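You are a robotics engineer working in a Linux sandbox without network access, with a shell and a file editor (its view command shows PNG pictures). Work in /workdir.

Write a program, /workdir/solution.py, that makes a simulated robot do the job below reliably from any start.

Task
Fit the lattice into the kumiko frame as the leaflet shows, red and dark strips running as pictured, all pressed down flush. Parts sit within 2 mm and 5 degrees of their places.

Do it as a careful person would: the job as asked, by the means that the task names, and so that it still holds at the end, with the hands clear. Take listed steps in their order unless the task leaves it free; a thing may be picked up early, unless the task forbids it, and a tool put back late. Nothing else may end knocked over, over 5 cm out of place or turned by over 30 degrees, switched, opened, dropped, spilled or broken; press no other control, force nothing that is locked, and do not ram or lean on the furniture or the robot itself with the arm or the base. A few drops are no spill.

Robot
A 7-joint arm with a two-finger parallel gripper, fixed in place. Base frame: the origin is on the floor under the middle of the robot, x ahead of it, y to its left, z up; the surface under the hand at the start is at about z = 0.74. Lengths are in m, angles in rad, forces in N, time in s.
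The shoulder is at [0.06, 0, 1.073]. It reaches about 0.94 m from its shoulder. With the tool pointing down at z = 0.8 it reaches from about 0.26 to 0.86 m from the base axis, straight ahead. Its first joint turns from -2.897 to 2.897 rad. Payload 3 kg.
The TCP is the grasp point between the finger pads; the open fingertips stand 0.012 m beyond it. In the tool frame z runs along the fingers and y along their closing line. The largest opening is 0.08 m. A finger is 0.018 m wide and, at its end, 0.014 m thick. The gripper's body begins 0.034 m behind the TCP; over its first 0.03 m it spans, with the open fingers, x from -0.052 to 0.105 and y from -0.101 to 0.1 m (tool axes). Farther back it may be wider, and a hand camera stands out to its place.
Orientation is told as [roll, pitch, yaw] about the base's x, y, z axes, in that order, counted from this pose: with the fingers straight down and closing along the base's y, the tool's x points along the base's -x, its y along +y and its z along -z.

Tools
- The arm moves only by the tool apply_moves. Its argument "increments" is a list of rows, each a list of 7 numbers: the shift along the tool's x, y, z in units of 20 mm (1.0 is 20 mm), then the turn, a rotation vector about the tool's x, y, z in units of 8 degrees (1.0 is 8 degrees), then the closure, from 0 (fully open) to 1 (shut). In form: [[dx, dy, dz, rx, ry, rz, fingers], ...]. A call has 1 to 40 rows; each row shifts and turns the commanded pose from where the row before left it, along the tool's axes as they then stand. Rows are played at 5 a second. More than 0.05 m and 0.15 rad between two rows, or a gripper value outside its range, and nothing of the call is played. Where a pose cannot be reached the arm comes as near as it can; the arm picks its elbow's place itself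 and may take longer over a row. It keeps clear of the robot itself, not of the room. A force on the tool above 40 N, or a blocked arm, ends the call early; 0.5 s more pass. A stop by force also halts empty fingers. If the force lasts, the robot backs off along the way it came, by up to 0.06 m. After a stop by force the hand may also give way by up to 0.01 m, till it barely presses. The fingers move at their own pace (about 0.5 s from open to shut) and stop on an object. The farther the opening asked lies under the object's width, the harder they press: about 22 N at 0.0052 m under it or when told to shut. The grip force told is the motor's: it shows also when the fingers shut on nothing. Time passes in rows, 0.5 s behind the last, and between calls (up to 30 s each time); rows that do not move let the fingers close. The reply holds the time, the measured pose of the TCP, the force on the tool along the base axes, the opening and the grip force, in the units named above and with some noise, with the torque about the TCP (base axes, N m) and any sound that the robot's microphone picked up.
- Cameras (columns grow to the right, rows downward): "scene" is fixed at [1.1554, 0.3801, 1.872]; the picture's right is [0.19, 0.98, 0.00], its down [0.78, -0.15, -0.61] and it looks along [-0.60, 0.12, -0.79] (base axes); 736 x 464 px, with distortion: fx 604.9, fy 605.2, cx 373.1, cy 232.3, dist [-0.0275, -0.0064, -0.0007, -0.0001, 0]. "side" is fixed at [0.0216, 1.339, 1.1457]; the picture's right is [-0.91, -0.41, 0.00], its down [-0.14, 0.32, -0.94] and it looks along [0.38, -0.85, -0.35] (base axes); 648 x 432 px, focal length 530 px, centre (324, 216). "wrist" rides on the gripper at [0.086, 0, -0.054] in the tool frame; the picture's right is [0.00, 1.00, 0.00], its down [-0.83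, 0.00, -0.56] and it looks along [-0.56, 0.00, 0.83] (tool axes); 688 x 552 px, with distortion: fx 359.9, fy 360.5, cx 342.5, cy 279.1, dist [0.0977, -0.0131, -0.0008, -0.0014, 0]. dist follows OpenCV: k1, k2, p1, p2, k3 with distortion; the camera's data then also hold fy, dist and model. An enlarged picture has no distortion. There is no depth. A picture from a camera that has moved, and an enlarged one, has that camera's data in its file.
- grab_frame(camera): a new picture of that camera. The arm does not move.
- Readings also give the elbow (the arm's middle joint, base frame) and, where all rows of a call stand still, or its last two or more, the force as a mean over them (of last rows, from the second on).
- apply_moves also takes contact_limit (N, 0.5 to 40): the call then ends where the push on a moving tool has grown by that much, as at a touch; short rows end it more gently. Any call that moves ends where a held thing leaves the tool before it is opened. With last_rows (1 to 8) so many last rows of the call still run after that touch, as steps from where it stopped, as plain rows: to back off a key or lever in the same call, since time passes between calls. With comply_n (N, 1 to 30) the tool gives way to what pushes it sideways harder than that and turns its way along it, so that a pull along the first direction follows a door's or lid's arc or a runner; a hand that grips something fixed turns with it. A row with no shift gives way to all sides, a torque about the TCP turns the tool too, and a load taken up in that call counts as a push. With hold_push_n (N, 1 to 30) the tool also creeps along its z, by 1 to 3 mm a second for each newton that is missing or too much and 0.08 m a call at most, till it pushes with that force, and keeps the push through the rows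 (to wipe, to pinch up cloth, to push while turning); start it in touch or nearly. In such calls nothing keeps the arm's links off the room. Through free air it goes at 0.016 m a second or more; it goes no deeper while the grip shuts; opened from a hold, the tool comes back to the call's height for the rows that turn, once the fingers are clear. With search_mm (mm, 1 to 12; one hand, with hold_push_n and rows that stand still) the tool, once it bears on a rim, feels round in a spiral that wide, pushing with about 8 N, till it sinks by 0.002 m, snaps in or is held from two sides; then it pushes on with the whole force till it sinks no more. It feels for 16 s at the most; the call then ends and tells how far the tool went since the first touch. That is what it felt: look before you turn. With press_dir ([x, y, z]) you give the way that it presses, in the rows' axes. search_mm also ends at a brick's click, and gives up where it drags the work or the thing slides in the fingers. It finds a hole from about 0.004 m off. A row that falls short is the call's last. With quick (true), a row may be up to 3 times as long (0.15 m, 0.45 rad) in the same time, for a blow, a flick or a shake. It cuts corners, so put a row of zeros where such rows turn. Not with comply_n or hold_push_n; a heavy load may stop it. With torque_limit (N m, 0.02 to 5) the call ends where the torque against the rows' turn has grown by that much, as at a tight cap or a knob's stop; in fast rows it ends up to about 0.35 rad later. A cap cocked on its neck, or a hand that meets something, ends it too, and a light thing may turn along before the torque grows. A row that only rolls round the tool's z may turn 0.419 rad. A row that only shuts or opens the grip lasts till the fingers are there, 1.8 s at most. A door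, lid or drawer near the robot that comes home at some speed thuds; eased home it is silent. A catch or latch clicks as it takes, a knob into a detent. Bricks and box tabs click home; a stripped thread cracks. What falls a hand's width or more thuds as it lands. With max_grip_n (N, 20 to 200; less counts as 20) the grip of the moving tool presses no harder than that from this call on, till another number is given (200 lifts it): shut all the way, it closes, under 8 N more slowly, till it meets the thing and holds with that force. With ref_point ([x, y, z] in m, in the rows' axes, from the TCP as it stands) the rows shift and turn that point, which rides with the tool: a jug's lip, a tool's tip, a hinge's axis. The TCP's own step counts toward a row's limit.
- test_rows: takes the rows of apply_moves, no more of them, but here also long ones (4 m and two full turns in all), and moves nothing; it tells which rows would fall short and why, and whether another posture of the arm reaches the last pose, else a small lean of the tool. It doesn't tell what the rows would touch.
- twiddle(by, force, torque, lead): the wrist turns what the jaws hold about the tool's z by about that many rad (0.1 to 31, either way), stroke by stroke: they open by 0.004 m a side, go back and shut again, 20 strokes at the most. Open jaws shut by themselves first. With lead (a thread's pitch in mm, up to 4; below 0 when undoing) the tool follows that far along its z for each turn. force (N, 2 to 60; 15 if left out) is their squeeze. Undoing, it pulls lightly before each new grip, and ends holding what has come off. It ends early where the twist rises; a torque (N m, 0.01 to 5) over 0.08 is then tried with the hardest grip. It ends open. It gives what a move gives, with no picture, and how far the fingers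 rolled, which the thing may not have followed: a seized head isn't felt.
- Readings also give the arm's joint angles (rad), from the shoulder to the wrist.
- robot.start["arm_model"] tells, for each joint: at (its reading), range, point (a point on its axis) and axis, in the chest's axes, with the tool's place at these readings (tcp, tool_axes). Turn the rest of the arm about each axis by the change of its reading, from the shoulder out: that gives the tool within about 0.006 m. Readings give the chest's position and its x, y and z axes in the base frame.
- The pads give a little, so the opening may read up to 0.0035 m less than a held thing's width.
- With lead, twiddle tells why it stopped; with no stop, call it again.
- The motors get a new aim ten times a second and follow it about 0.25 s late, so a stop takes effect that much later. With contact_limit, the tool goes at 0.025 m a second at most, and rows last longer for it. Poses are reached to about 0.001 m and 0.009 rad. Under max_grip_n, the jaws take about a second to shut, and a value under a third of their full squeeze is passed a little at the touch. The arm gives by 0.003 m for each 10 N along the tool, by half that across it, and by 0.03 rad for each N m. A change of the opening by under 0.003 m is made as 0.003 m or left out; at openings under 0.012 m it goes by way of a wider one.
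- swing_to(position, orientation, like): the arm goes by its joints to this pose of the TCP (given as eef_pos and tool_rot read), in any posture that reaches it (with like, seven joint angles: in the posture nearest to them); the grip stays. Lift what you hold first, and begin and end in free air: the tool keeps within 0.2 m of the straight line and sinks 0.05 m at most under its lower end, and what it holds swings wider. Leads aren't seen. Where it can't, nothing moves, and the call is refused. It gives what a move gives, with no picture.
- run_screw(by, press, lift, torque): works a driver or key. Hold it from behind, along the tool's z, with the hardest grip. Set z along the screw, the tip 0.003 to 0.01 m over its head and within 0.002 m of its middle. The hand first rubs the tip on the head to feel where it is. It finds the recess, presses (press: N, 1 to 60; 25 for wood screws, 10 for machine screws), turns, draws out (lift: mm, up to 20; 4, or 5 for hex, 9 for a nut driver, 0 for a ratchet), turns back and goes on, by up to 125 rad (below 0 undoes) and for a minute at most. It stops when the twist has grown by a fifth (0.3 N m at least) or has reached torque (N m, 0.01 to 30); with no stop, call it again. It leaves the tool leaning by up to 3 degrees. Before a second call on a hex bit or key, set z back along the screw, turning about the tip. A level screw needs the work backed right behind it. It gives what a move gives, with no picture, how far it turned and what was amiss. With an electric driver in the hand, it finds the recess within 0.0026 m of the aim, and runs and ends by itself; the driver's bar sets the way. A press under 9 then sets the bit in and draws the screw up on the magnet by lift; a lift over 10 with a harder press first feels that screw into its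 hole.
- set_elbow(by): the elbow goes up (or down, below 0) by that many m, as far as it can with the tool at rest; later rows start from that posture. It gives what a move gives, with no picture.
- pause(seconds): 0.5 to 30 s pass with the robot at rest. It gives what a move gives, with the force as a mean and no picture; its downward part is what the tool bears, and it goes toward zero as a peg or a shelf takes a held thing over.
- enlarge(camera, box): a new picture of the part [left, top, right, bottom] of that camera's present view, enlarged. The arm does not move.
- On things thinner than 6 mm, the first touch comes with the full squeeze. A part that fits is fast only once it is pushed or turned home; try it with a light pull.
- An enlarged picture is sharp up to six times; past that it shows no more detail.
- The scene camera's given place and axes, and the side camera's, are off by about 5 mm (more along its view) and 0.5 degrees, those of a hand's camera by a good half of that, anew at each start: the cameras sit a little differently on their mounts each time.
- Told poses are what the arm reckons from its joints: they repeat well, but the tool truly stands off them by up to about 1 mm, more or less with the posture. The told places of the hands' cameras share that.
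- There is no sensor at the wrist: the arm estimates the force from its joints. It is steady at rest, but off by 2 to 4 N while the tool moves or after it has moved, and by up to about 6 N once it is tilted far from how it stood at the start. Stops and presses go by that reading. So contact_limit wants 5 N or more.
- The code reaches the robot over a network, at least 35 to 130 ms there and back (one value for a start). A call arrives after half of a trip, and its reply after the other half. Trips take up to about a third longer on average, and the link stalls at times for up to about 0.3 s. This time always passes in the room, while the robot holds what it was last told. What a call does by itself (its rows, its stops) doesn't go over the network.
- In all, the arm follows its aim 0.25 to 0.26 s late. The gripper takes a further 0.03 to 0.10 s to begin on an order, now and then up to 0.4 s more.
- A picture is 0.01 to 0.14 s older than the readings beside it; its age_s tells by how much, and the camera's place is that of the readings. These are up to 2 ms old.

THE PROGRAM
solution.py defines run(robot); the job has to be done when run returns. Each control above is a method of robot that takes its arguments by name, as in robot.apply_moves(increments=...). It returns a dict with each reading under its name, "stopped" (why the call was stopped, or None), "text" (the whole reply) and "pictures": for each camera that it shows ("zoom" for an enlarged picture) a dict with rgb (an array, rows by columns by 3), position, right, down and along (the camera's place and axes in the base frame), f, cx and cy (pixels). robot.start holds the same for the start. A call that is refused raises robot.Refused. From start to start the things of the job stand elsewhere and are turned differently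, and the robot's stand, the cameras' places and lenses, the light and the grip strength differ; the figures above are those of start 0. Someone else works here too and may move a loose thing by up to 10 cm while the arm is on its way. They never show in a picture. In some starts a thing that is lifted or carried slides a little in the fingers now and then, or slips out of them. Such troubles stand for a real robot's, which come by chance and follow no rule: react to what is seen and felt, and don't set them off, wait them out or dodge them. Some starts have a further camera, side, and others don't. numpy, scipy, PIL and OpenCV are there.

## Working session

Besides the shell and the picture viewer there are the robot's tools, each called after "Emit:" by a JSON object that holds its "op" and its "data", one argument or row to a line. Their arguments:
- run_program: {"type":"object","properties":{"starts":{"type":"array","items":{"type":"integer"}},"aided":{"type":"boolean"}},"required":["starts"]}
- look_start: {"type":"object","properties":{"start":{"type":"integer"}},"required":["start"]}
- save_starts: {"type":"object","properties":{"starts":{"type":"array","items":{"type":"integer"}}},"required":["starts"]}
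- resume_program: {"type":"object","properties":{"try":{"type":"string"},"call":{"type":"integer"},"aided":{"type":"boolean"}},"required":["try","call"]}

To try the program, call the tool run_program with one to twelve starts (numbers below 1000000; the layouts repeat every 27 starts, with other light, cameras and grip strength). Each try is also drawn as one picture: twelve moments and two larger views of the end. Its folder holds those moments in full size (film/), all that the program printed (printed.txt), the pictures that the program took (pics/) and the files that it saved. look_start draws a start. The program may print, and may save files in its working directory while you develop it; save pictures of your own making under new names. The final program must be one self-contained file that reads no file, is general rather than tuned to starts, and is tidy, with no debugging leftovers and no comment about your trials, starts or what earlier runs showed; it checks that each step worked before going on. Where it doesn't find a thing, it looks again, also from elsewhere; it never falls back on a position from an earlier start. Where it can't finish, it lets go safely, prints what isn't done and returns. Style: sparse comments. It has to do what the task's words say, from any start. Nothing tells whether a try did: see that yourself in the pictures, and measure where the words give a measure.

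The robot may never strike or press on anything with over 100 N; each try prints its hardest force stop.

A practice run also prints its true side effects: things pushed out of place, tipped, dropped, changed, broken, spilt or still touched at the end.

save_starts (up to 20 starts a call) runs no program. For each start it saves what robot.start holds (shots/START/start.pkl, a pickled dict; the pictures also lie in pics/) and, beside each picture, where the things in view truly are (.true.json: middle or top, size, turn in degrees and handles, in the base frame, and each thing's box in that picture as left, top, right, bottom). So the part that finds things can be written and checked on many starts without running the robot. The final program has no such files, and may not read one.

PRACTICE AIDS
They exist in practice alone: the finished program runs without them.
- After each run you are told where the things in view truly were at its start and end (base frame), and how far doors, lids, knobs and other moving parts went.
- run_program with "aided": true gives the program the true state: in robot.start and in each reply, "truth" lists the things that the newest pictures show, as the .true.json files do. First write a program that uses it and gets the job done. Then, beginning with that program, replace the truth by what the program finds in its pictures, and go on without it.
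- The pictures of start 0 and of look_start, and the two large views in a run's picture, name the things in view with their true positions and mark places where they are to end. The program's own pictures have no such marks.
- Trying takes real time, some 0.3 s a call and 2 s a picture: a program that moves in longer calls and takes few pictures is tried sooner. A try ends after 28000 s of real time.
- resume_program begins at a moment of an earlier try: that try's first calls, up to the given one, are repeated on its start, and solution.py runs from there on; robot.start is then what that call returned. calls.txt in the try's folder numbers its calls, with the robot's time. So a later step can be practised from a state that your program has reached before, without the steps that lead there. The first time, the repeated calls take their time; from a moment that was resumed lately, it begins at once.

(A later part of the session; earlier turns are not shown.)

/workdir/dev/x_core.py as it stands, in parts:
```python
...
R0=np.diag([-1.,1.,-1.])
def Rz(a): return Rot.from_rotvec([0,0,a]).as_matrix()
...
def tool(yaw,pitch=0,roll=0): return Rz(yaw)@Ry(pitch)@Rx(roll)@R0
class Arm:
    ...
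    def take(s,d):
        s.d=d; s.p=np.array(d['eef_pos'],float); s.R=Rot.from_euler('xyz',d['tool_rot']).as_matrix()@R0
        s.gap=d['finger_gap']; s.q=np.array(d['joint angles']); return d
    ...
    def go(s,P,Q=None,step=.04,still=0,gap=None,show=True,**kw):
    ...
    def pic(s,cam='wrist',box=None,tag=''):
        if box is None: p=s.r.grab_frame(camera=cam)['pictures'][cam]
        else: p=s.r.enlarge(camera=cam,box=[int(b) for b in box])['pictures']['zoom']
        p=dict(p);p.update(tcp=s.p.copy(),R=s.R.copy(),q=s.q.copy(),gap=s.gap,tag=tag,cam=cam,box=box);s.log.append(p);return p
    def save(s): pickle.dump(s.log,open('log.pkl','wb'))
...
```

View /tmp/a.png

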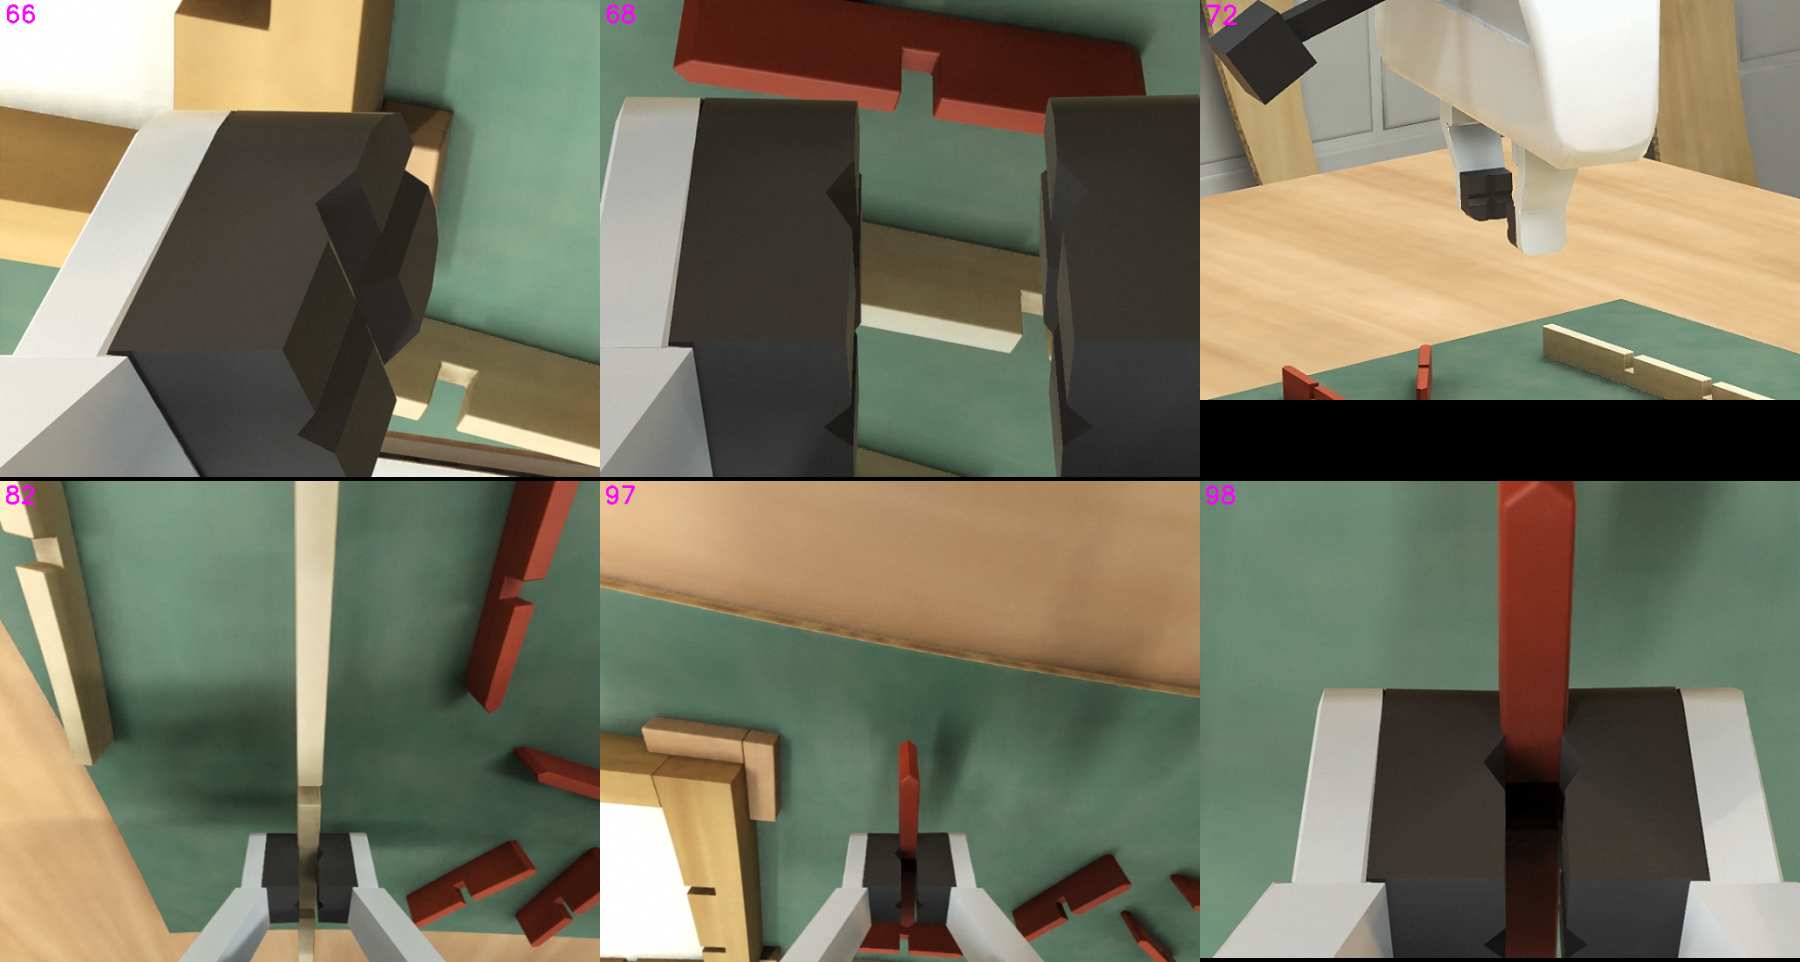

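Emit:
{"op": "run_program", "data": {
  "starts": [19],
  "aided": true
}}

```text
start 19: the program ran to its end; ended at 79 s after 70 calls; force stops 0; side effects: none; picture: runs/006_start19/film.png
truly, at the start (base frame, m): long lattice bar middle [0.802, 0.037, 0.756], turned 78.0 degrees; short lattice bar middle [0.666, -0.303, 0.756], turned -16.0 degrees; long lattice bar middle [0.745, 0.14, 0.756], turned -91.0 degrees; short lattice bar middle [0.739, -0.446, 0.756], turned 74.0 degrees; red padauk strip middle [0.69, 0.075, 0.756], turned -86.0 degrees; dark walnut strip middle [0.557, -0.365, 0.756], turned 5.0 degrees; red padauk strip middle [0.666, 0.219, 0.756], turned 52.0 degrees; dark walnut strip middle [0.523, -0.427, 0.756], turned 65.0 degrees; red padauk strip middle [0.615, 0.229, 0.756], turned -101.0 degrees; dark walnut strip middle [0.533, -0.163, 0.756], turned -92.0 degrees; red padauk strip middle [0.564, 0.05, 0.756], turned -169.0 degrees; dark walnut strip middle [0.666, -0.5, 0.756], turned -43.0 degrees; red padauk strip middle [0.632, 0.148, 0.756], turned 159.0 degrees; dark walnut strip middle [0.644, -0.392, 0.756], turned 163.0 degrees; oak kumiko frame middle [0.665, -0.115, 0.758], turned -90.0 degrees; kumiko kit board middle [0.675, -0.115, 0.748], turned -90.0 degrees
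truly, at the end (base frame, m): long lattice bar middle [0.802, 0.037, 0.756], turned 78.0 degrees; short lattice bar middle [0.666, -0.303, 0.756], turned -16.0 degrees; long lattice bar middle [0.745, 0.14, 0.756], turned -91.0 degrees; short lattice bar middle [0.739, -0.446, 0.756], turned 74.0 degrees; red padauk strip middle [0.69, 0.075, 0.756], turned -86.0 degrees; dark walnut strip middle [0.557, -0.365, 0.756], turned 5.0 degrees; red padauk strip middle [0.666, 0.219, 0.756], turned 52.0 degrees; dark walnut strip middle [0.523, -0.427, 0.756], turned 65.0 degrees; red padauk strip middle [0.615, 0.229, 0.756], turned -101.0 degrees; dark walnut strip middle [0.533, -0.163, 0.756], turned -92.0 degrees; red padauk strip middle [0.564, 0.05, 0.756], turned -169.0 degrees; dark walnut strip middle [0.666, -0.5, 0.756], turned -43.0 degrees; red padauk strip middle [0.632, 0.148, 0.756], turned 159.0 degrees; dark walnut strip middle [0.644, -0.392, 0.756], turned 163.0 degrees; oak kumiko frame middle [0.665, -0.115, 0.758], turned -90.0 degrees; kumiko kit board middle [0.675, -0.115, 0.748], turned -90.0 degrees
[-0.0001002 -0.0011    -0.0001999]
0.001 [ 0.4  -0.08  0.5 ] [ 1.4 -0.4  1.2] [ 85.5   0.3 -54.6]
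0.001 [ 0.37 -0.18  0.34] [-3.2  1.6 -3.6] [ 86.2  -0.6 -54. ]
0.001 [-0.46 -0.11  0.61] [ 3.3  0.3 -0.6] [ 85.3   0.4 -54.3]
0.001 [-0.54  0.24 -0.07] [-3.7 -0.5 -2.6] [ 85.4   0.1 -54.5]
0.0015 [0.38 0.15 0.63] [-1.2 -2.7 -3.5] [ 85.6  -0.3 -54.3]
0.0015 [ 0.57  0.17 -0.06] [-1.9 -1.1 -0.5] [ 86.1  -0.5 -54.2]
0.0015 [ 0.16 -0.17  0.38] [-3.5  1.6 -4.2] [ 86.4  -0.6 -53.6]
0.0015 [0.05 0.35 0.66] [ 1.2  4.6 -1.3] [ 85.7  -0.5 -54. ]
0.0022 [-0.11  0.25  0.46] [ 4.6 -0.4 -1.2] [ 85.4  -0.3 -54.3]
0.0022 [ 0.12 -0.15  0.4 ] [ 4.5 -0.2 -0.9] [ 85.8  -0.2 -54.3]
0.0022 [ 0.15 -0.59  0.67] [3.5 1.2 4.4] [ 85.8  -0.2 -54.3]
0.0022 [0.04 0.47 0.88] [ 3.3 -1.6 -0.8] [ 85.8  -0.4 -54.4]
0.003 [-0.1  -0.16  0.39] [ 5.7 -0.1  3.1] [ 85.7   0.2 -54.1]
0.003 [ 0.55 -0.16  0.69] [-2.   2.   0.3] [ 85.9   0.2 -54.4]
0.003 [-0.13  0.27  0.54] [ 1.1 -3.3  3.1] [ 85.5  -0.  -54.2]
0.003 [ 0.14 -0.75  0.22] [ 2.2 -1.9 -0.1] [ 85.9  -0.5 -54.3]
0.005 [ 0.03 -0.4   0.15] [-0.9 -3.2 -1.8] [ 86.1  -0.5 -54. ]
0.005 [ 0.19 -0.05 -0.01] [-3.3 -0.8  2.9] [ 86.2  -0.8 -54.2]
0.005 [-0.14  0.24  0.51] [-1.   2.5  1. ] [ 85.5  -0.4 -54.1]
0.005 [-0.42 -0.11  0.61] [-0.7 -0.7 -4. ] [ 85.5  -0.2 -54. ]
0.01 [-0.27 -0.44  0.47] [-0.6  1.3 -1.5] [ 86.2  -0.6 -54.1]
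0.01 [-0.67 -0.35  0.09] [-1.4 -3.3  3.3] [ 86.5  -0.8 -54.1]
0.01 [-0.29 -0.3   0.36] [-5.1  0.2 -4.1] [ 86.4  -0.9 -54.1]
0.01 [-0.17  0.34  0.78] [-4.8  1.8 -0.8] [ 86.6  -0.8 -54. ]
hop [ 0.28 -0.14  0.88] [-4.8  1.7 -3.8] [ 86.7  -0.7 -54. ]
hop [-0.04 -0.02  1.08] [-4.8  1.7 -1.7] [ 86.7  -0.7 -54. ]
hop [-0.44 -0.44  0.78] [-4.8  1.7  0.2] [ 86.6  -0.8 -54.1]
hop [ 0.32 -0.28  0.78] [-4.6  2.  -3.6] [ 86.3  -0.5 -54.2]
hop [ 0.48 -0.21  0.88] [-4.6  1.8 -4.5] [ 86.3  -0.7 -54.2]
hop [-0.15 -0.43  0.68] [-4.8  1.5 -0.5] [ 86.2  -0.4 -54.3]
hop [-0.41 -0.35  0.78] [-4.8  1.5 -3.8] [ 86.3  -0.4 -54.4]
hop [-0.08 -0.59  0.18] [-4.8  1.5 -0.4] [ 86.2  -0.5 -54.3]
cl [ 0.02 -0.49  0.18] [-5.2  1.9 -0. ] [ 86.3  -0.5 -53.8]
cl [-0.38  0.21  0.68] [-5.1  1.8 -0.7] [ 86.3  -0.7 -54.1]
cl [-0.28  0.11  0.48] [-4.8  1.8 -0.4] [ 86.5  -0.7 -54.4]
```

```bash
cd /workdir/dev; cat > e4.py <<'E'
def run(robot):
    a=Arm(robot)
    rng=np.random.default_rng(0)
    D=[]
    def rep(tag):
        p=a.pic('wrist',[0,0,100,80]);p.pop('rgb');p.update(P=a.P.copy(),Q=a.Q.copy(),tag=tag)
    def one(dp,dr,tag,still=2,**kw):
        rows=a.rows([(a.P+dp,Rot.from_rotvec(dr).as_matrix()@a.Q)],still=still)
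        a.take(robot.apply_moves(increments=rows,**kw));rep(tag)
    u=lambda:(lambda v:v/np.linalg.norm(v))(rng.normal(size=3))
    rep('start')
    a.go([.62,-.1,.85],tool(.5),still=2);rep('go')
    for s in (.012,.02,.04):
        for i in range(3):
            v=u();one(np.zeros(3),v*s,f'r{s}');one(np.zeros(3),-v*s,f'r{s}')
    for s in (.0012,.0025,.005):
        for i in range(3):
            v=u();one(v*s,np.zeros(3),f'p{s}');one(-v*s,np.zeros(3),f'p{s}')
    for i in range(4):
        v=u();w=u();one(v*.003,w*.02,f'b');one(-v*.003,-w*.02,f'b')
    for i in range(3):
        v=u();one(v*.003,np.zeros(3),f'ref',ref_point=[0.,0.,.05])
    for i in range(3):
        v=u();one(v*.003,np.zeros(3),f'comply',comply_n=10)
    for i in range(2):
        a.take(robot.swing_to(position=[float(x) for x in a.P],orientation=[float(x) for x in Rot.from_matrix(a.Q@R0).as_euler('xyz')]));a.take(robot.pause(seconds=.5));rep('swing')
        a.P=a.P+u()*.002
    a.save()
E
cat x_core.py e4.py > ../solution.py
cat > /tmp/b.py <<'E'
import sys,glob;sys.path.insert(0,'/workdir/dev')
from x_core import *
L=pickle.load(open(sorted(glob.glob('/workdir/runs/*/log.pkl'))[-1],'rb'))
ax=lambda p:np.stack([p['right'],p['down'],p['along']],1)
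M=L[0]['R'].T@ax(L[0]);o=np.array([.086,0,-.054])
np.set_printoptions(suppress=True,linewidth=200)
for p in L:
    R=ax(p)@M.T
    print(p['tag'].ljust(8),np.round((p['tcp']-p['P'])*1e3,1),np.round((p['position']-R@o-p['P'])*1e3,1),np.round(Rot.from_matrix(R@p['Q'].T).as_rotvec()*1e3,1),np.round(Rot.from_matrix(p['R']@p['Q'].T).as_rotvec()*1e3,0))
E
```

```text
(no output)
```

Emit:
{"op": "run_program", "data": {
  "starts": [19]
}}

```text
start 19: the program ran to its end; ended at 68 s after 109 calls; force stops 0; side effects: none; picture: runs/007_start19/film.png
truly, at the start (base frame, m): long lattice bar middle [0.802, 0.037, 0.756], turned 78.0 degrees; short lattice bar middle [0.666, -0.303, 0.756], turned -16.0 degrees; long lattice bar middle [0.745, 0.14, 0.756], turned -91.0 degrees; short lattice bar middle [0.739, -0.446, 0.756], turned 74.0 degrees; red padauk strip middle [0.69, 0.075, 0.756], turned -86.0 degrees; dark walnut strip middle [0.557, -0.365, 0.756], turned 5.0 degrees; red padauk strip middle [0.666, 0.219, 0.756], turned 52.0 degrees; dark walnut strip middle [0.523, -0.427, 0.756], turned 65.0 degrees; red padauk strip middle [0.615, 0.229, 0.756], turned -101.0 degrees; dark walnut strip middle [0.533, -0.163, 0.756], turned -92.0 degrees; red padauk strip middle [0.564, 0.05, 0.756], turned -169.0 degrees; dark walnut strip middle [0.666, -0.5, 0.756], turned -43.0 degrees; red padauk strip middle [0.632, 0.148, 0.756], turned 159.0 degrees; dark walnut strip middle [0.644, -0.392, 0.756], turned 163.0 degrees; oak kumiko frame middle [0.665, -0.115, 0.758], turned -90.0 degrees; kumiko kit board middle [0.675, -0.115, 0.748], turned -90.0 degrees
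truly, at the end (base frame, m): long lattice bar middle [0.802, 0.037, 0.756], turned 78.0 degrees; short lattice bar middle [0.666, -0.303, 0.756], turned -16.0 degrees; long lattice bar middle [0.745, 0.14, 0.756], turned -91.0 degrees; short lattice bar middle [0.739, -0.446, 0.756], turned 74.0 degrees; red padauk strip middle [0.69, 0.075, 0.756], turned -86.0 degrees; dark walnut strip middle [0.557, -0.365, 0.756], turned 5.0 degrees; red padauk strip middle [0.666, 0.219, 0.756], turned 52.0 degrees; dark walnut strip middle [0.523, -0.427, 0.756], turned 65.0 degrees; red padauk strip middle [0.615, 0.229, 0.756], turned -101.0 degrees; dark walnut strip middle [0.533, -0.163, 0.756], turned -92.0 degrees; red padauk strip middle [0.564, 0.05, 0.756], turned -169.0 degrees; dark walnut strip middle [0.666, -0.5, 0.756], turned -43.0 degrees; red padauk strip middle [0.632, 0.148, 0.756], turned 159.0 degrees; dark walnut strip middle [0.644, -0.392, 0.756], turned 163.0 degrees; oak kumiko frame middle [0.665, -0.115, 0.758], turned -90.0 degrees; kumiko kit board middle [0.675, -0.115, 0.748], turned -90.0 degrees
go err mm [-0.2 -0.1 -0.3] rot [ 0.0041 -0.0012 -0.001 ] F [-0.1, -0.1, 0.0] gap 0.08 0.1 None []
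```

```bash
python3 /tmp/b.py
```

```text
start    [0. 0. 0.] [ 0.1 -0.4  0.3] [-0.  0.  0.] [0. 0. 0.]
go       [-0.2 -0.1 -0.3] [ 0.1 -0.8  0.3] [ 4.5  0.1 -0.5] [ 4. -1. -1.]
r0.012   [-0.3 -0.1 -0.3] [ 0.1 -0.6  0.3] [ 2.6  2.2 -3.6] [ 2.  0. -4.]
r0.012   [-0.3 -0.1 -0.3] [ 0.1 -0.7  0.1] [ 4.4 -0.2 -1. ] [ 5. -2. -1.]
r0.012   [-0.4 -0.1 -0.3] [ 0.1 -0.7  0.1] [ 0.5 -2.5  1.5] [ 1. -4.  1.]
r0.012   [-0.4 -0.1 -0.3] [-0.  -0.7 -0. ] [-2.9 -5.3 -0.8] [-2. -7. -1.]
r0.012   [-0.2  0.  -0.2] [ 0.1 -0.5  0.2] [-0.1 -3.5 -4.2] [ 0. -5. -4.]
r0.012   [-0.3  0.1 -0.2] [ 0.1 -0.4  0.1] [ 1.7 -2.3  0. ] [ 1. -3. -1.]
r0.02    [-0.3  0.4 -0.2] [ 0.  -0.2  0.3] [ 0.4  3.8 -0.4] [ 1.  2. -2.]
r0.02    [-0.3  0.1 -0.3] [ 0.2 -0.5  0.2] [ 1.6 -2.6 -0.1] [ 2. -4. -1.]
r0.02    [-0.4 -0.1  0. ] [ 0.  -0.8  0.4] [ 0.2 -3.4  0.8] [ 1. -5. -1.]
r0.02    [-0.1 -0.1  0. ] [ 0.4 -0.8  0.4] [ 1.7 -2.5 -0.1] [ 1. -3. -2.]
r0.02    [-0.3  0.  -0.1] [ 0.1 -0.5  0.5] [ 2.7 -0.7 -2.1] [ 5. -2. -3.]
r0.02    [-0.2 -0.1 -0.2] [ 0.1 -0.9  0.2] [ 1.7 -2.  -0.1] [ 2. -4. -1.]
r0.04    [ 0.2 -0.1  0.1] [ 0.6 -0.6  0.4] [ 0.1 -2.  -4.5] [ 0. -4. -6.]
r0.04    [-0.3  0.3  0.2] [ 0.1 -0.2  0.7] [ 1.3 -2.9  0.6] [ 2. -4.  1.]
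r0.04    [-0.4 -0.1  0.2] [ 0.  -0.6  0.6] [-3.8  2.8  0.4] [-3.  2. -1.]
r0.04    [-0.1 -0.2  0.6] [ 0.3 -0.6  0.7] [0.9 3.6 0. ] [ 2.  3. -1.]
r0.04    [-0.1 -0.1  0.4] [ 0.1 -0.7  0.5] [ 1.4  0.8 -0.5] [ 2.  1. -1.]
r0.04    [ 0.1 -0.1  0.4] [ 0.6 -0.8  0.4] [ 0.5 -0.4 -3.9] [ 1. -2. -4.]
p0.0012  [ 0.4 -0.3  0.2] [ 0.6 -0.8  0.5] [ 0.4 -0.4 -4. ] [ 1. -2. -4.]
p0.0012  [0.2 0.  0.2] [ 0.2 -0.6  0.3] [ 0.7 -0.3 -4. ] [ 1. -2. -4.]
p0.0012  [ 0.4 -0.6  0.6] [ 0.6 -1.1  0.8] [ 0.6 -0.3 -4. ] [ 1. -2. -4.]
p0.0012  [ 0.1 -0.1  0.3] [ 0.5 -0.7  0.5] [ 0.8 -0.4 -3.9] [ 1. -2. -4.]
p0.0012  [-0.1  0.1 -0.3] [ 0.2 -0.5 -0.2] [ 0.6 -0.4 -4.1] [ 1. -2. -4.]
p0.0012  [ 0.2 -0.2  0.4] [ 0.6 -0.8  0.3] [ 0.7 -0.3 -4. ] [ 1. -2. -4.]
p0.0025  [-0.2 -0.3 -0.2] [ 0.2 -0.6  0.1] [ 0.6 -0.5 -4.2] [ 1. -2. -4.]
p0.0025  [ 0.  -0.5  0. ] [ 0.4 -1.3  0.2] [ 0.3 -0.4 -4.2] [ 1. -2. -4.]
p0.0025  [ 0.2 -0.3  0.2] [ 0.5 -0.8  0.5] [ 0.7 -0.7 -4.1] [ 1. -2. -4.]
p0.0025  [-0.3 -0.4 -0.2] [ 0.2 -1.   0.1] [ 0.6 -0.5 -4.2] [ 1. -2. -4.]
p0.0025  [ 0.1 -0.1  0.3] [ 0.  -0.6  0.4] [ 0.6 -0.3 -4. ] [ 1. -2. -4.]
p0.0025  [-0.1 -0.3  0.6] [ 0.2 -0.8  0.6] [ 0.5 -0.5 -4.1] [ 1. -2. -4.]
p0.005   [ 0.2 -0.3 -0.1] [ 0.6 -0.9 -0. ] [ 0.6 -0.6 -4.1] [ 1. -2. -4.]
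p0.005   [-0.2 -0.1 -0.1] [-0.  -0.7  0.2] [ 0.8 -0.3 -4.4] [ 1. -2. -4.]
p0.005   [ 0.1 -0.4  0.5] [ 0.5 -0.8  0.8] [ 0.6 -0.4 -3.8] [ 1. -2. -4.]
p0.005   [-0.3 -0.1  0.7] [ 0.1 -0.8  0.7] [ 0.6 -0.6 -4. ] [ 1. -2. -4.]
p0.005   [ 0.5 -0.4  0. ] [ 0.7 -0.9  0.3] [ 0.7 -0.6 -4. ] [ 1. -2. -4.]
p0.005   [-0.3 -0.2  0.4] [ 0.1 -0.8  0.8] [ 0.5 -0.5 -4.2] [ 1. -2. -4.]
b        [ 0.2 -0.   0.6] [ 0.6 -0.4  0.7] [1.5 0.7 4.7] [ 2. -0.  5.]
b        [-0.8 -0.1 -0.1] [-0.7 -0.4  0.1] [ 2.1 -2.5 -4.6] [ 2. -4. -4.]
b        [ 0.1 -0.4  0.3] [ 0.5 -0.8  0.5] [-3.3  0.1  3.2] [-2.  0.  2.]
b        [ 0.4 -0.2  0. ] [ 0.7 -1.   0.3] [-1.2  1.1 -4.7] [ 0.  0. -4.]
b        [-0.3  0.3 -0.2] [-0.2 -0.2  0.1] [ 2.5 -2.7 -1.5] [ 2. -3. -2.]
b        [0.2 0.  0.5] [ 0.6 -0.7  1. ] [ 0.2 -1.3 -3.3] [ 1. -3. -4.]
b        [ 0.2  0.5 -0.2] [0.5 0.  0.1] [ 3.8 -1.6  0.3] [ 5. -3.  0.]
b        [0.2 0.1 0.1] [ 0.2 -0.2  0.5] [2.8 0.3 1. ] [4. 0. 1.]
ref      [-0.6 -0.6 -0.2] [-0.1 -1.   0.1] [2.7 0.4 1.1] [4. 0. 1.]
ref      [ 0.4 -0.1  0.5] [ 0.5 -0.8  0.7] [2.8 0.4 1.4] [4. 0. 1.]
ref      [ 0.1 -0.3  0.2] [ 0.2 -0.9  0.4] [2.8 0.4 1.2] [4. 0. 1.]
comply   [-0.4  0.4 -0.1] [ 0.1 -0.1 -0.1] [2.8 0.3 1.3] [4. 0. 1.]
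comply   [-0.1 -0.  -0.4] [-0.  -0.6  0. ] [2.9 0.4 1.3] [4. 0. 1.]
comply   [-0.1  0.   0.1] [ 0.2 -0.6  0.5] [3.  0.6 1.4] [ 5. -1.  1.]
swing    [-0.2 -0.1  0. ] [ 0.2 -0.7  0.5] [3.  0.7 1.4] [4. 0. 1.]
swing    [ 0.3 -0.1 -0.2] [ 0.6 -0.7  0.2] [2.9 0.2 1.1] [4. 0. 1.]
```

```bash
cd /workdir/dev; cat > /tmp/b.py <<'E'
import sys,glob;sys.path.insert(0,'/workdir/dev')
from x_core import *
L=pickle.load(open(sorted(glob.glob('/workdir/runs/007*/log.pkl'))[-1],'rb'))
ax=lambda p:np.stack([p['right'],p['down'],p['along']],1)
M=L[0]['R'].T@ax(L[0]);o=np.array([.086,0,-.054])
np.set_printoptions(suppress=True,linewidth=200)
for a,b in zip(L[1:],L[2:]):
    if b['tag'][0] not in 'rb' or b['tag']=='ref':continue
    Ra,Rb=ax(a)@M.T,ax(b)@M.T
    d=np.degrees(Rot.from_matrix(Rb@Ra.T).as_rotvec());n=np.degrees(Rot.from_matrix(b['Q']@Ra.T).as_rotvec())
    print(b['tag'].ljust(7),d.round(2),np.linalg.norm(d).round(2),'need',n.round(2),np.linalg.norm(n).round(2),'tool',(Ra.T@d).round(2),'w36',(Rz(-np.radians(36))@d).round(2))
P=np.array([p['tcp'] for p in L[1:]])*1e3
best=[]
for a in np.arange(0,90,.25):
    X=P@Rz(np.radians(a));best.append((np.abs(np.exp(2j*np.pi*X[:,:2]).mean(0)).sum(),a))
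print(sorted(best)[-3:],np.abs(np.exp(2j*np.pi*P[:,2]).mean()))
E
python3 /tmp/b.py
```

```text
r0.012  [ 0.02 -0.02  0.48] 0.48 need [-0.13 -0.14  0.69] 0.72 tool [-0.01 -0.02 -0.48] w36 [ 0.01 -0.03  0.48]
r0.012  [-0.02  0.   -0.51] 0.51 need [-0.28  0.01 -0.45] 0.53 tool [0.02 0.01 0.51] w36 [-0.02  0.01 -0.51]
r0.012  [-0.11 -0.69  0.52] 0.88 need [-0.14 -0.55  0.44] 0.72 tool [ 0.43 -0.55 -0.53] w36 [-0.5  -0.5   0.52]
r0.012  [-0.31  0.4  -0.51] 0.72 need [-0.14  0.7  -0.47] 0.86 tool [0.08 0.5  0.51] w36 [-0.01  0.51 -0.51]
r0.012  [ 0.67  0.47 -0.47] 0.95 need [ 0.68  0.67 -0.23] 0.98 tool [-0.82  0.09  0.48] w36 [ 0.82 -0.02 -0.47]
r0.012  [-0.41 -0.3   0.52] 0.73 need [-0.51 -0.17  0.52] 0.74 tool [ 0.5  -0.07 -0.52] w36 [-0.51 -0.    0.52]
r0.02   [-1.1  -0.16  0.01] 1.11 need [-1.12 -0.38  0.03] 1.19 tool [ 1.04  0.39 -0.01] w36 [-0.99  0.52  0.01]
r0.02   [ 1.1   0.14 -0.01] 1.1 need [ 1.01  0.29 -0.01] 1.05 tool [-1.03 -0.4   0.02] w36 [ 0.97 -0.53 -0.01]
r0.02   [-1.08 -0.14 -0.49] 1.2 need [-1.1   0.05 -0.54] 1.22 tool [1.02 0.4  0.49] w36 [-0.96  0.52 -0.49]
r0.02   [1.09 0.14 0.49] 1.2 need [0.99 0.29 0.49] 1.15 tool [-1.03 -0.4  -0.49] w36 [ 0.97 -0.52  0.49]
r0.02   [-0.81 -0.54 -0.49] 1.09 need [-0.97 -0.5  -0.37] 1.15 tool [ 0.97 -0.08  0.49] w36 [-0.98  0.04 -0.49]
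r0.02   [0.81 0.57 0.49] 1.11 need [0.72 0.69 0.49] 1.11 tool [-0.99  0.11 -0.49] w36 [ 0.99 -0.02  0.49]
r0.04   [ 0.75  2.12 -0.5 ] 2.3 need [ 0.74  2.23 -0.25] 2.37 tool [-1.67  1.5   0.51] w36 [ 1.85  1.27 -0.5 ]
r0.04   [-0.77 -2.17  0.55] 2.37 need [-0.85 -2.    0.52] 2.24 tool [ 1.72 -1.53 -0.55] w36 [-1.9  -1.3   0.55]
r0.04   [ 1.71 -0.65  0.51] 1.9 need [ 1.93 -0.81  0.48] 2.15 tool [-1.19 -1.39 -0.5 ] w36 [ 1.   -1.53  0.51]
r0.04   [-1.74  1.02 -0.53] 2.09 need [-1.79  0.81 -0.54] 2.04 tool [1.04 1.73 0.54] w36 [-0.81  1.85 -0.53]
r0.04   [ 1.79  0.02 -1.48] 2.33 need [ 1.71 -0.02 -1.46] 2.25 tool [-1.59 -0.84  1.48] w36 [ 1.46 -1.03 -1.48]
r0.04   [-1.81 -0.25  1.26] 2.22 need [-1.84 -0.23  1.48] 2.38 tool [ 1.71  0.64 -1.26] w36 [-1.61  0.86  1.26]
b       [ 0.58 -0.82  0.01] 1.0 need [ 0.49 -0.86 -0.26] 1.03 tool [-0.12 -1.   -0.01] w36 [-0.02 -1.    0.01]
b       [-0.49  0.71 -0.04] 0.86 need [-0.61  0.85  0.23] 1.07 tool [0.09 0.85 0.04] w36 [ 0.02  0.86 -0.04]
b       [-1.19  0.73 -0.01] 1.39 need [-0.99  0.72 -0.19] 1.25 tool [0.7  1.21 0.01] w36 [-0.53  1.29 -0.01]
b       [ 1.   -0.53  0.01] 1.13 need [ 1.07 -0.58  0.28] 1.25 tool [-0.63 -0.94 -0.01] w36 [ 0.5  -1.01  0.01]
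b       [-0.88 -0.18  0.52] 1.04 need [-1.02 -0.03  0.61] 1.19 tool [ 0.86  0.26 -0.52] w36 [-0.82  0.37  0.52]
b       [ 0.96  0.05 -0.44] 1.06 need [ 0.95  0.13 -0.25] 0.99 tool [-0.87 -0.42  0.44] w36 [ 0.81 -0.53 -0.44]
b       [-0.66 -0.45  0.82] 1.14 need [-0.88 -0.36  0.8 ] 1.24 tool [ 0.79 -0.08 -0.82] w36 [-0.8   0.03  0.82]
b       [ 0.81  0.54 -0.57] 1.13 need [ 0.65  0.53 -0.63] 1.05 tool [-0.97  0.09  0.57] w36 [ 0.97 -0.03 -0.57]
[(np.float64(0.7418150271344299), np.float64(69.75)), (np.float64(0.7425006393614325), np.float64(70.25)), (np.float64(0.7428897901572427), np.float64(70.0))] 0.15547063843618744
```

```bash
cd /workdir/dev; cat > /tmp/b.py <<'E'
import sys,glob;sys.path.insert(0,'/workdir/dev')
from x_core import *
L=pickle.load(open(sorted(glob.glob('/workdir/runs/007*/log.pkl'))[-1],'rb'))
ax=lambda p:np.stack([p['right'],p['down'],p['along']],1)
M=L[0]['R'].T@ax(L[0]);o=np.array([.086,0,-.054])
np.set_printoptions(suppress=True,linewidth=200)
W=Rz(-np.radians(35.5));B=L[1]['Q']
for b in L[1:]:
    R=ax(b)@M.T
    f=lambda R:(W@np.degrees(Rot.from_matrix(R@B.T).as_rotvec())).round(2)
    g=lambda p:(W@(p-L[1]['P'])*1e3).round(1)
    print(b['tag'].ljust(7),f(b['Q']),f(R),'   ',g(b['P']),g(b['tcp']))
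E
python3 /tmp/b.py
```

```text
go      [0. 0. 0.] [ 0.21 -0.15 -0.03]     [0. 0. 0.] [-0.2  0.  -0.3]
r0.012  [ 0.03 -0.19  0.66] [ 0.22 -0.17  0.45]     [0. 0. 0.] [-0.3  0.1 -0.3]
r0.012  [0. 0. 0.] [ 0.2  -0.16 -0.06]     [0. 0. 0.] [-0.3  0.1 -0.3]
r0.012  [-0.24 -0.52  0.38] [-0.29 -0.66  0.47]     [0. 0. 0.] [-0.4  0.2 -0.3]
r0.012  [ 0. -0. -0.] [-0.31 -0.15 -0.04]     [0. 0. 0.] [-0.4  0.2 -0.3]
r0.012  [ 0.63  0.01 -0.28] [ 0.51 -0.16 -0.52]     [0. 0. 0.] [-0.2  0.1 -0.2]
r0.012  [ 0. -0. -0.] [ 0.   -0.16  0.  ]     [0. 0. 0.] [-0.2  0.3 -0.2]
r0.02   [-1.13  0.18  0.03] [-0.99  0.35  0.01]     [0. 0. 0.] [-0.   0.5 -0.2]
r0.02   [ 0.  0. -0.] [-0.01 -0.17 -0.  ]     [0. 0. 0.] [-0.2  0.3 -0.3]
r0.02   [-0.87  0.51 -0.54] [-0.98  0.34 -0.49]     [0. 0. 0.] [-0.4  0.2  0. ]
r0.02   [ 0.  0. -0.] [-0.   -0.17 -0.  ]     [0. 0. 0.] [-0.1 -0.   0. ]
r0.02   [-1.08 -0.02 -0.38] [-0.98 -0.14 -0.49]     [0. 0. 0.] [-0.2  0.2 -0.1]
r0.02   [ 0.  0. -0.] [ 0.01 -0.15 -0.01]     [0. 0. 0.] [-0.2  0.  -0.2]
r0.04   [ 1.91  1.24 -0.26] [ 1.85  1.14 -0.52]     [0. 0. 0.] [ 0.1 -0.2  0.1]
r0.04   [ 0. -0. -0.] [-0.03 -0.18  0.04]     [0. 0. 0.] [-0.1  0.4  0.2]
r0.04   [ 1.07 -1.96  0.52] [ 0.99 -1.7   0.54]     [0. 0. 0.] [-0.4  0.2  0.2]
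r0.04   [-0. -0. -0.] [0.16 0.14 0.  ]     [0. 0. 0.] [-0.2 -0.1  0.6]
r0.04   [ 1.54 -0.87 -1.45] [ 1.63 -0.88 -1.48]     [0. 0. 0.] [-0.1 -0.   0.4]
r0.04   [-0.  0. -0.] [ 0.01 -0.04 -0.22]     [0. 0. 0.] [ 0.  -0.1  0.4]
p0.0012 [-0.  0. -0.] [ 0.   -0.03 -0.23]     [-1.2  0.2  0.3] [-1.  -0.2  0.5]
p0.0012 [-0.  0. -0.] [ 0.02 -0.04 -0.23]     [0. 0. 0.] [ 0.2 -0.1  0.2]
p0.0012 [-0.  0. -0.] [ 0.02 -0.04 -0.23]     [-1.1  0.5 -0.2] [-1.1 -0.2  0.4]
p0.0012 [-0.  0. -0.] [ 0.02 -0.05 -0.22]     [0. 0. 0.] [ 0.  -0.1  0.3]
p0.0012 [-0.  0. -0.] [ 0.01 -0.04 -0.23]     [ 1.  -0.2  0.6] [ 1.  -0.1  0.3]
p0.0012 [-0.  0. -0.] [ 0.02 -0.04 -0.23]     [0. 0. 0.] [ 0.  -0.3  0.4]
p0.0025 [-0.  0. -0.] [ 0.01 -0.04 -0.24]     [-1.5  0.7  1.9] [-1.8  0.6  1.7]
p0.0025 [-0.  0. -0.] [ 0.   -0.03 -0.24]     [0. 0. 0.] [-0.3 -0.4  0. ]
p0.0025 [-0.  0. -0.] [ 0.01 -0.06 -0.24]     [ 0.5 -1.9  1.5] [ 0.5 -2.3  1.7]
p0.0025 [-0.  0. -0.] [ 0.01 -0.05 -0.24]     [0. 0. 0.] [-0.5 -0.2 -0.2]
p0.0025 [-0.  0. -0.] [ 0.02 -0.04 -0.23]     [ 2.5 -0.2  0.4] [ 2.4 -0.4  0.7]
p0.0025 [-0.  0. -0.] [ 0.01 -0.04 -0.24]     [0. 0. 0.] [-0.3 -0.2  0.6]
p0.005  [-0.  0. -0.] [ 0.01 -0.05 -0.24]     [1.2 2.8 4. ] [1.2 2.4 3.9]
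p0.005  [-0.  0. -0.] [ 0.03 -0.04 -0.25]     [0. 0. 0.] [-0.2  0.  -0.1]
p0.005  [-0.  0. -0.] [ 0.01 -0.04 -0.22]     [4.9 0.1 0.8] [ 4.8 -0.3  1.3]
p0.005  [-0.  0. -0.] [ 0.01 -0.05 -0.23]     [0. 0. 0.] [-0.3  0.1  0.7]
p0.005  [-0.  0. -0.] [ 0.01 -0.05 -0.23]     [-3.6  2.5  2.4] [-3.4  1.9  2.4]
p0.005  [-0.  0. -0.] [ 0.01 -0.04 -0.24]     [0. 0. 0.] [-0.4  0.   0.4]
b       [-0.09 -1.03 -0.5 ] [ 0.   -1.04 -0.23]     [-1.7  2.3  0.9] [-1.6  2.1  1.5]
b       [-0. -0. -0.] [ 0.02 -0.19 -0.26]     [0. 0. 0.] [-0.7  0.4 -0.1]
b       [-0.38  0.98 -0.46] [-0.53  1.1  -0.28]     [-1.4 -1.   2.4] [-1.6 -1.3  2.7]
b       [-0. -0. -0.] [-0.02  0.09 -0.27]     [0. 0. 0.] [ 0.2 -0.4  0. ]
b       [-0.88  0.66  0.34] [-0.85  0.45  0.25]     [2.9 0.2 0.9] [2.8 0.6 0.7]
b       [-0. -0. -0.] [-0.04 -0.07 -0.19]     [0. 0. 0.] [ 0.2 -0.1  0.5]
b       [-0.96  0.15  0.61] [-0.83 -0.05  0.63]     [ 0.6 -1.5  2.5] [ 1.1 -1.3  2.3]
b       [-0. -0. -0.] [ 0.14 -0.08  0.06]     [0. 0. 0.] [ 0.2 -0.   0.1]
ref     [-0. -0. -0.] [ 0.14 -0.07  0.06]     [1.8 2.4 0.3] [1.  2.2 0.1]
ref     [-0. -0. -0.] [ 0.14 -0.07  0.08]     [ 0.1  2.5 -2.2] [ 0.3  2.2 -1.7]
ref     [-0. -0. -0.] [ 0.14 -0.07  0.07]     [-1.2  5.  -1.1] [-1.3  4.7 -0.9]
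comply  [-0. -0. -0.] [ 0.14 -0.08  0.07]     [-0.4  3.2  1.2] [-0.4  3.7  1.1]
comply  [-0. -0. -0.] [ 0.15 -0.08  0.07]     [0.9 5.8 0.4] [0.7 5.9 0. ]
comply  [-0. -0. -0.] [ 0.16 -0.07  0.08]     [-0.2  7.2  2.8] [-0.3  7.3  2.9]
swing   [-0. -0. -0.] [ 0.16 -0.07  0.08]     [-0.2  7.2  2.8] [-0.4  7.3  2.8]
swing   [-0. -0. -0.] [ 0.14 -0.09  0.06]     [-0.5  6.5  1. ] [-0.3  6.3  0.8]
```

```bash
cd /workdir/dev; cat > e4.py <<'E'
def run(robot):
    a=Arm(robot)
    rng=np.random.default_rng(1)
    def rep(tag):
        p=a.pic('wrist',[0,0,100,80]);p.pop('rgb');p.update(P=a.P.copy(),Q=a.Q.copy(),tag=tag)
    def one(dp,dr,tag,still=2,**kw):
        rows=a.rows([(a.P+dp,Rot.from_rotvec(dr).as_matrix()@a.Q)],still=still)
        a.take(robot.apply_moves(increments=rows,**kw));rep(tag)
    rep('start')
    a.go([.62,-.1,.85],tool(.5),still=2);rep('go')
    for tag,still,kw in (('s2',2,{}),('s0',0,{}),('q',2,dict(quick=True))):
      for i in range(24 if tag=='s2' else 12):
        s=rng.uniform(.2,3.)*(-1)**i
        one(np.array([0,0,s*.002]),np.array([0,0,np.radians(s)]),tag,still,**kw)
    a.save()
E
cat x_core.py e4.py > ../solution.py
cat > /tmp/b.py <<'E'
import sys,glob;sys.path.insert(0,'/workdir/dev')
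from x_core import *
L=pickle.load(open(sorted(glob.glob('/workdir/runs/*/log.pkl'))[-1],'rb'))
ax=lambda p:np.stack([p['right'],p['down'],p['along']],1)
M=L[0]['R'].T@ax(L[0]);o=np.array([.086,0,-.054])
np.set_printoptions(suppress=True,linewidth=200)
B=L[1]['Q']
f=lambda R:np.degrees(Rot.from_matrix(R@B.T).as_rotvec())[2]
for a,b in zip(L[1:],L[2:]):
    ya,yb=f(ax(a)@M.T),f(ax(b)@M.T);ca,cb=f(a['Q']),f(b['Q'])
    za,zb=a['position'][2]*1e3-54,b['position'][2]*1e3-54
    print(b['tag'],'cmd %.2f res0 %.2f moved %.2f res1 %.2f'%(cb-ca,ya-ca,yb-ya,yb-cb),'| z cmd %.2f moved %.2f res1 %.2f %.2f'%((b['P']-a['P'])[2]*1e3,zb-za,zb-b['P'][2]*1e3,(b['tcp']-b['P'])[2]*1e3))
E
```

```text
(no output)
```

Emit:
{"op": "run_program", "data": {
  "starts": [19],
  "aided": true
}}

```text
start 19: the program ran to its end; ended at 58 s after 99 calls; force stops 0; side effects: none; picture: runs/008_start19/film.png
truly, at the start (base frame, m): long lattice bar middle [0.802, 0.037, 0.756], turned 78.0 degrees; short lattice bar middle [0.666, -0.303, 0.756], turned -16.0 degrees; long lattice bar middle [0.745, 0.14, 0.756], turned -91.0 degrees; short lattice bar middle [0.739, -0.446, 0.756], turned 74.0 degrees; red padauk strip middle [0.69, 0.075, 0.756], turned -86.0 degrees; dark walnut strip middle [0.557, -0.365, 0.756], turned 5.0 degrees; red padauk strip middle [0.666, 0.219, 0.756], turned 52.0 degrees; dark walnut strip middle [0.523, -0.427, 0.756], turned 65.0 degrees; red padauk strip middle [0.615, 0.229, 0.756], turned -101.0 degrees; dark walnut strip middle [0.533, -0.163, 0.756], turned -92.0 degrees; red padauk strip middle [0.564, 0.05, 0.756], turned -169.0 degrees; dark walnut strip middle [0.666, -0.5, 0.756], turned -43.0 degrees; red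 padauk strip middle [0.632, 0.148, 0.756], turned 159.0 degrees; dark walnut strip middle [0.644, -0.392, 0.756], turned 163.0 degrees; oak kumiko frame middle [0.665, -0.115, 0.758], turned -90.0 degrees; kumiko kit board middle [0.675, -0.115, 0.748], turned -90.0 degrees
truly, at the end (base frame, m): long lattice bar middle [0.802, 0.037, 0.756], turned 78.0 degrees; short lattice bar middle [0.666, -0.303, 0.756], turned -16.0 degrees; long lattice bar middle [0.745, 0.14, 0.756], turned -91.0 degrees; short lattice bar middle [0.739, -0.446, 0.756], turned 74.0 degrees; red padauk strip middle [0.69, 0.075, 0.756], turned -86.0 degrees; dark walnut strip middle [0.557, -0.365, 0.756], turned 5.0 degrees; red padauk strip middle [0.666, 0.219, 0.756], turned 52.0 degrees; dark walnut strip middle [0.523, -0.427, 0.756], turned 65.0 degrees; red padauk strip middle [0.615, 0.229, 0.756], turned -101.0 degrees; dark walnut strip middle [0.533, -0.163, 0.756], turned -92.0 degrees; red padauk strip middle [0.564, 0.05, 0.756], turned -169.0 degrees; dark walnut strip middle [0.666, -0.5, 0.756], turned -43.0 degrees; red padauk strip middle [0.632, 0.148, 0.756], turned 159.0 degrees; dark walnut strip middle [0.644, -0.392, 0.756], turned 163.0 degrees; oak kumiko frame middle [0.665, -0.115, 0.758], turned -90.0 degrees; kumiko kit board middle [0.675, -0.115, 0.748], turned -90.0 degrees
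go err mm [-0.5  0.2 -0.8] rot [ 0.0027 -0.0008 -0.001 ] F [0.6, 0.1, 0.4] gap 0.08 0.1 None []
```

```bash
python3 /tmp/b.py
```

```text
s2 cmd 1.63 res0 0.02 moved 1.47 res1 -0.14 | z cmd 3.27 moved 3.80 res1 0.23 0.33
s2 cmd -2.86 res0 -0.14 moved -2.84 res1 -0.12 | z cmd -5.72 moved -5.40 res1 0.56 0.36
s2 cmd 0.60 res0 -0.12 moved 0.52 res1 -0.20 | z cmd 1.21 moved 0.90 res1 0.25 -0.15
s2 cmd -2.86 res0 -0.20 moved -2.63 res1 0.02 | z cmd -5.71 moved -5.70 res1 0.26 0.06
s2 cmd 1.07 res0 0.02 moved 1.00 res1 -0.05 | z cmd 2.15 moved 2.10 res1 0.22 0.12
s2 cmd -1.39 res0 -0.05 moved -1.35 res1 -0.02 | z cmd -2.77 moved -2.90 res1 0.09 0.59
s2 cmd 2.52 res0 -0.02 moved 2.39 res1 -0.15 | z cmd 5.04 moved 4.90 res1 -0.05 -0.05
s2 cmd -1.35 res0 -0.15 moved -1.01 res1 0.19 | z cmd -2.69 moved -2.00 res1 0.64 0.44
s2 cmd 1.74 res0 0.19 moved 1.51 res1 -0.04 | z cmd 3.48 moved 3.10 res1 0.26 -0.04
s2 cmd -0.28 res0 -0.04 moved -0.01 res1 0.23 | z cmd -0.55 moved 0.00 res1 0.82 0.52
s2 cmd 2.31 res0 0.23 moved 1.83 res1 -0.25 | z cmd 4.62 moved 3.90 res1 0.10 0.20
s2 cmd -1.71 res0 -0.25 moved -1.37 res1 0.09 | z cmd -3.41 moved -3.30 res1 0.21 0.01
s2 cmd 1.12 res0 0.09 moved 1.02 res1 -0.01 | z cmd 2.25 moved 2.10 res1 0.07 -0.13
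s2 cmd -2.41 res0 -0.01 moved -2.26 res1 0.14 | z cmd -4.82 moved -5.10 res1 -0.22 -0.52
s2 cmd 1.05 res0 0.14 moved 0.88 res1 -0.03 | z cmd 2.10 moved 2.50 res1 0.18 0.18
s2 cmd -1.47 res0 -0.03 moved -1.48 res1 -0.04 | z cmd -2.94 moved -3.00 res1 0.12 0.22
s2 cmd 0.58 res0 -0.04 moved 0.48 res1 -0.13 | z cmd 1.15 moved 1.10 res1 0.07 -0.03
s2 cmd -1.33 res0 -0.13 moved -0.99 res1 0.20 | z cmd -2.66 moved -2.70 res1 0.03 0.03
s2 cmd 0.77 res0 0.20 moved 0.49 res1 -0.07 | z cmd 1.54 moved 1.30 res1 -0.21 -0.41
s2 cmd -0.93 res0 -0.07 moved -1.00 res1 -0.14 | z cmd -1.87 moved -1.60 res1 0.06 -0.04
s2 cmd 2.30 res0 -0.14 moved 2.38 res1 -0.06 | z cmd 4.60 moved 4.60 res1 0.06 -0.14
s2 cmd -0.99 res0 -0.06 moved -1.01 res1 -0.09 | z cmd -1.97 moved -1.90 res1 0.13 0.03
s2 cmd 1.56 res0 -0.09 moved 1.51 res1 -0.14 | z cmd 3.12 moved 2.90 res1 -0.09 -0.09
s2 cmd -2.95 res0 -0.14 moved -2.67 res1 0.14 | z cmd -5.89 moved -6.00 res1 -0.20 -0.30
s0 cmd 2.89 res0 0.14 moved 2.72 res1 -0.04 | z cmd 5.79 moved 5.70 res1 -0.28 -0.48
s0 cmd -2.23 res0 -0.04 moved -2.31 res1 -0.12 | z cmd -4.46 moved -4.00 res1 0.18 0.08
s0 cmd 1.72 res0 -0.12 moved 1.90 res1 0.06 | z cmd 3.43 moved 3.10 res1 -0.15 -0.05
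s0 cmd -0.98 res0 0.06 moved -1.05 res1 -0.01 | z cmd -1.95 moved -2.00 res1 -0.20 -0.30
s0 cmd 0.65 res0 -0.01 moved 0.53 res1 -0.13 | z cmd 1.30 moved 1.30 res1 -0.20 -0.40
s0 cmd -2.92 res0 -0.13 moved -2.94 res1 -0.15 | z cmd -5.83 moved -5.50 res1 0.13 -0.17
s0 cmd 1.64 res0 -0.15 moved 1.60 res1 -0.20 | z cmd 3.29 moved 2.90 res1 -0.26 -0.16
s0 cmd -0.52 res0 -0.20 moved -0.54 res1 -0.22 | z cmd -1.05 moved -1.20 res1 -0.41 -0.61
s0 cmd 1.95 res0 -0.22 moved 1.87 res1 -0.29 | z cmd 3.89 moved 4.50 res1 0.20 0.10
s0 cmd -2.37 res0 -0.29 moved -2.03 res1 0.06 | z cmd -4.75 moved -4.70 res1 0.24 0.14
s0 cmd 1.92 res0 0.06 moved 1.76 res1 -0.09 | z cmd 3.83 moved 3.60 res1 0.01 -0.39
s0 cmd -2.77 res0 -0.09 moved -2.79 res1 -0.12 | z cmd -5.54 moved -5.20 res1 0.35 0.25
q cmd 0.31 res0 -0.12 moved 0.57 res1 0.15 | z cmd 0.62 moved 0.20 res1 -0.07 -0.27
q cmd -1.68 res0 0.15 moved -1.88 res1 -0.05 | z cmd -3.36 moved -2.90 res1 0.39 -0.01
q cmd 1.49 res0 -0.05 moved 1.49 res1 -0.04 | z cmd 2.97 moved 2.90 res1 0.32 0.22
q cmd -0.37 res0 -0.04 moved -0.47 res1 -0.14 | z cmd -0.75 moved -1.10 res1 -0.04 -0.24
q cmd 2.00 res0 -0.14 moved 2.22 res1 0.08 | z cmd 3.99 moved 4.50 res1 0.47 0.47
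q cmd -2.59 res0 0.08 moved -2.52 res1 0.15 | z cmd -5.17 moved -5.30 res1 0.35 -0.05
q cmd 1.86 res0 0.15 moved 1.79 res1 0.08 | z cmd 3.72 moved 4.00 res1 0.63 0.53
q cmd -0.93 res0 0.08 moved -1.01 res1 -0.00 | z cmd -1.86 moved -2.50 res1 -0.02 -0.02
q cmd 2.55 res0 -0.00 moved 2.69 res1 0.14 | z cmd 5.10 moved 5.00 res1 -0.12 -0.32
q cmd -1.63 res0 0.14 moved -1.69 res1 0.07 | z cmd -3.25 moved -2.90 res1 0.23 -0.07
q cmd 1.63 res0 0.07 moved 1.50 res1 -0.06 | z cmd 3.26 moved 2.90 res1 -0.13 -0.13
q cmd -2.31 res0 -0.06 moved -2.18 res1 0.06 | z cmd -4.62 moved -4.40 res1 0.09 -0.21
```

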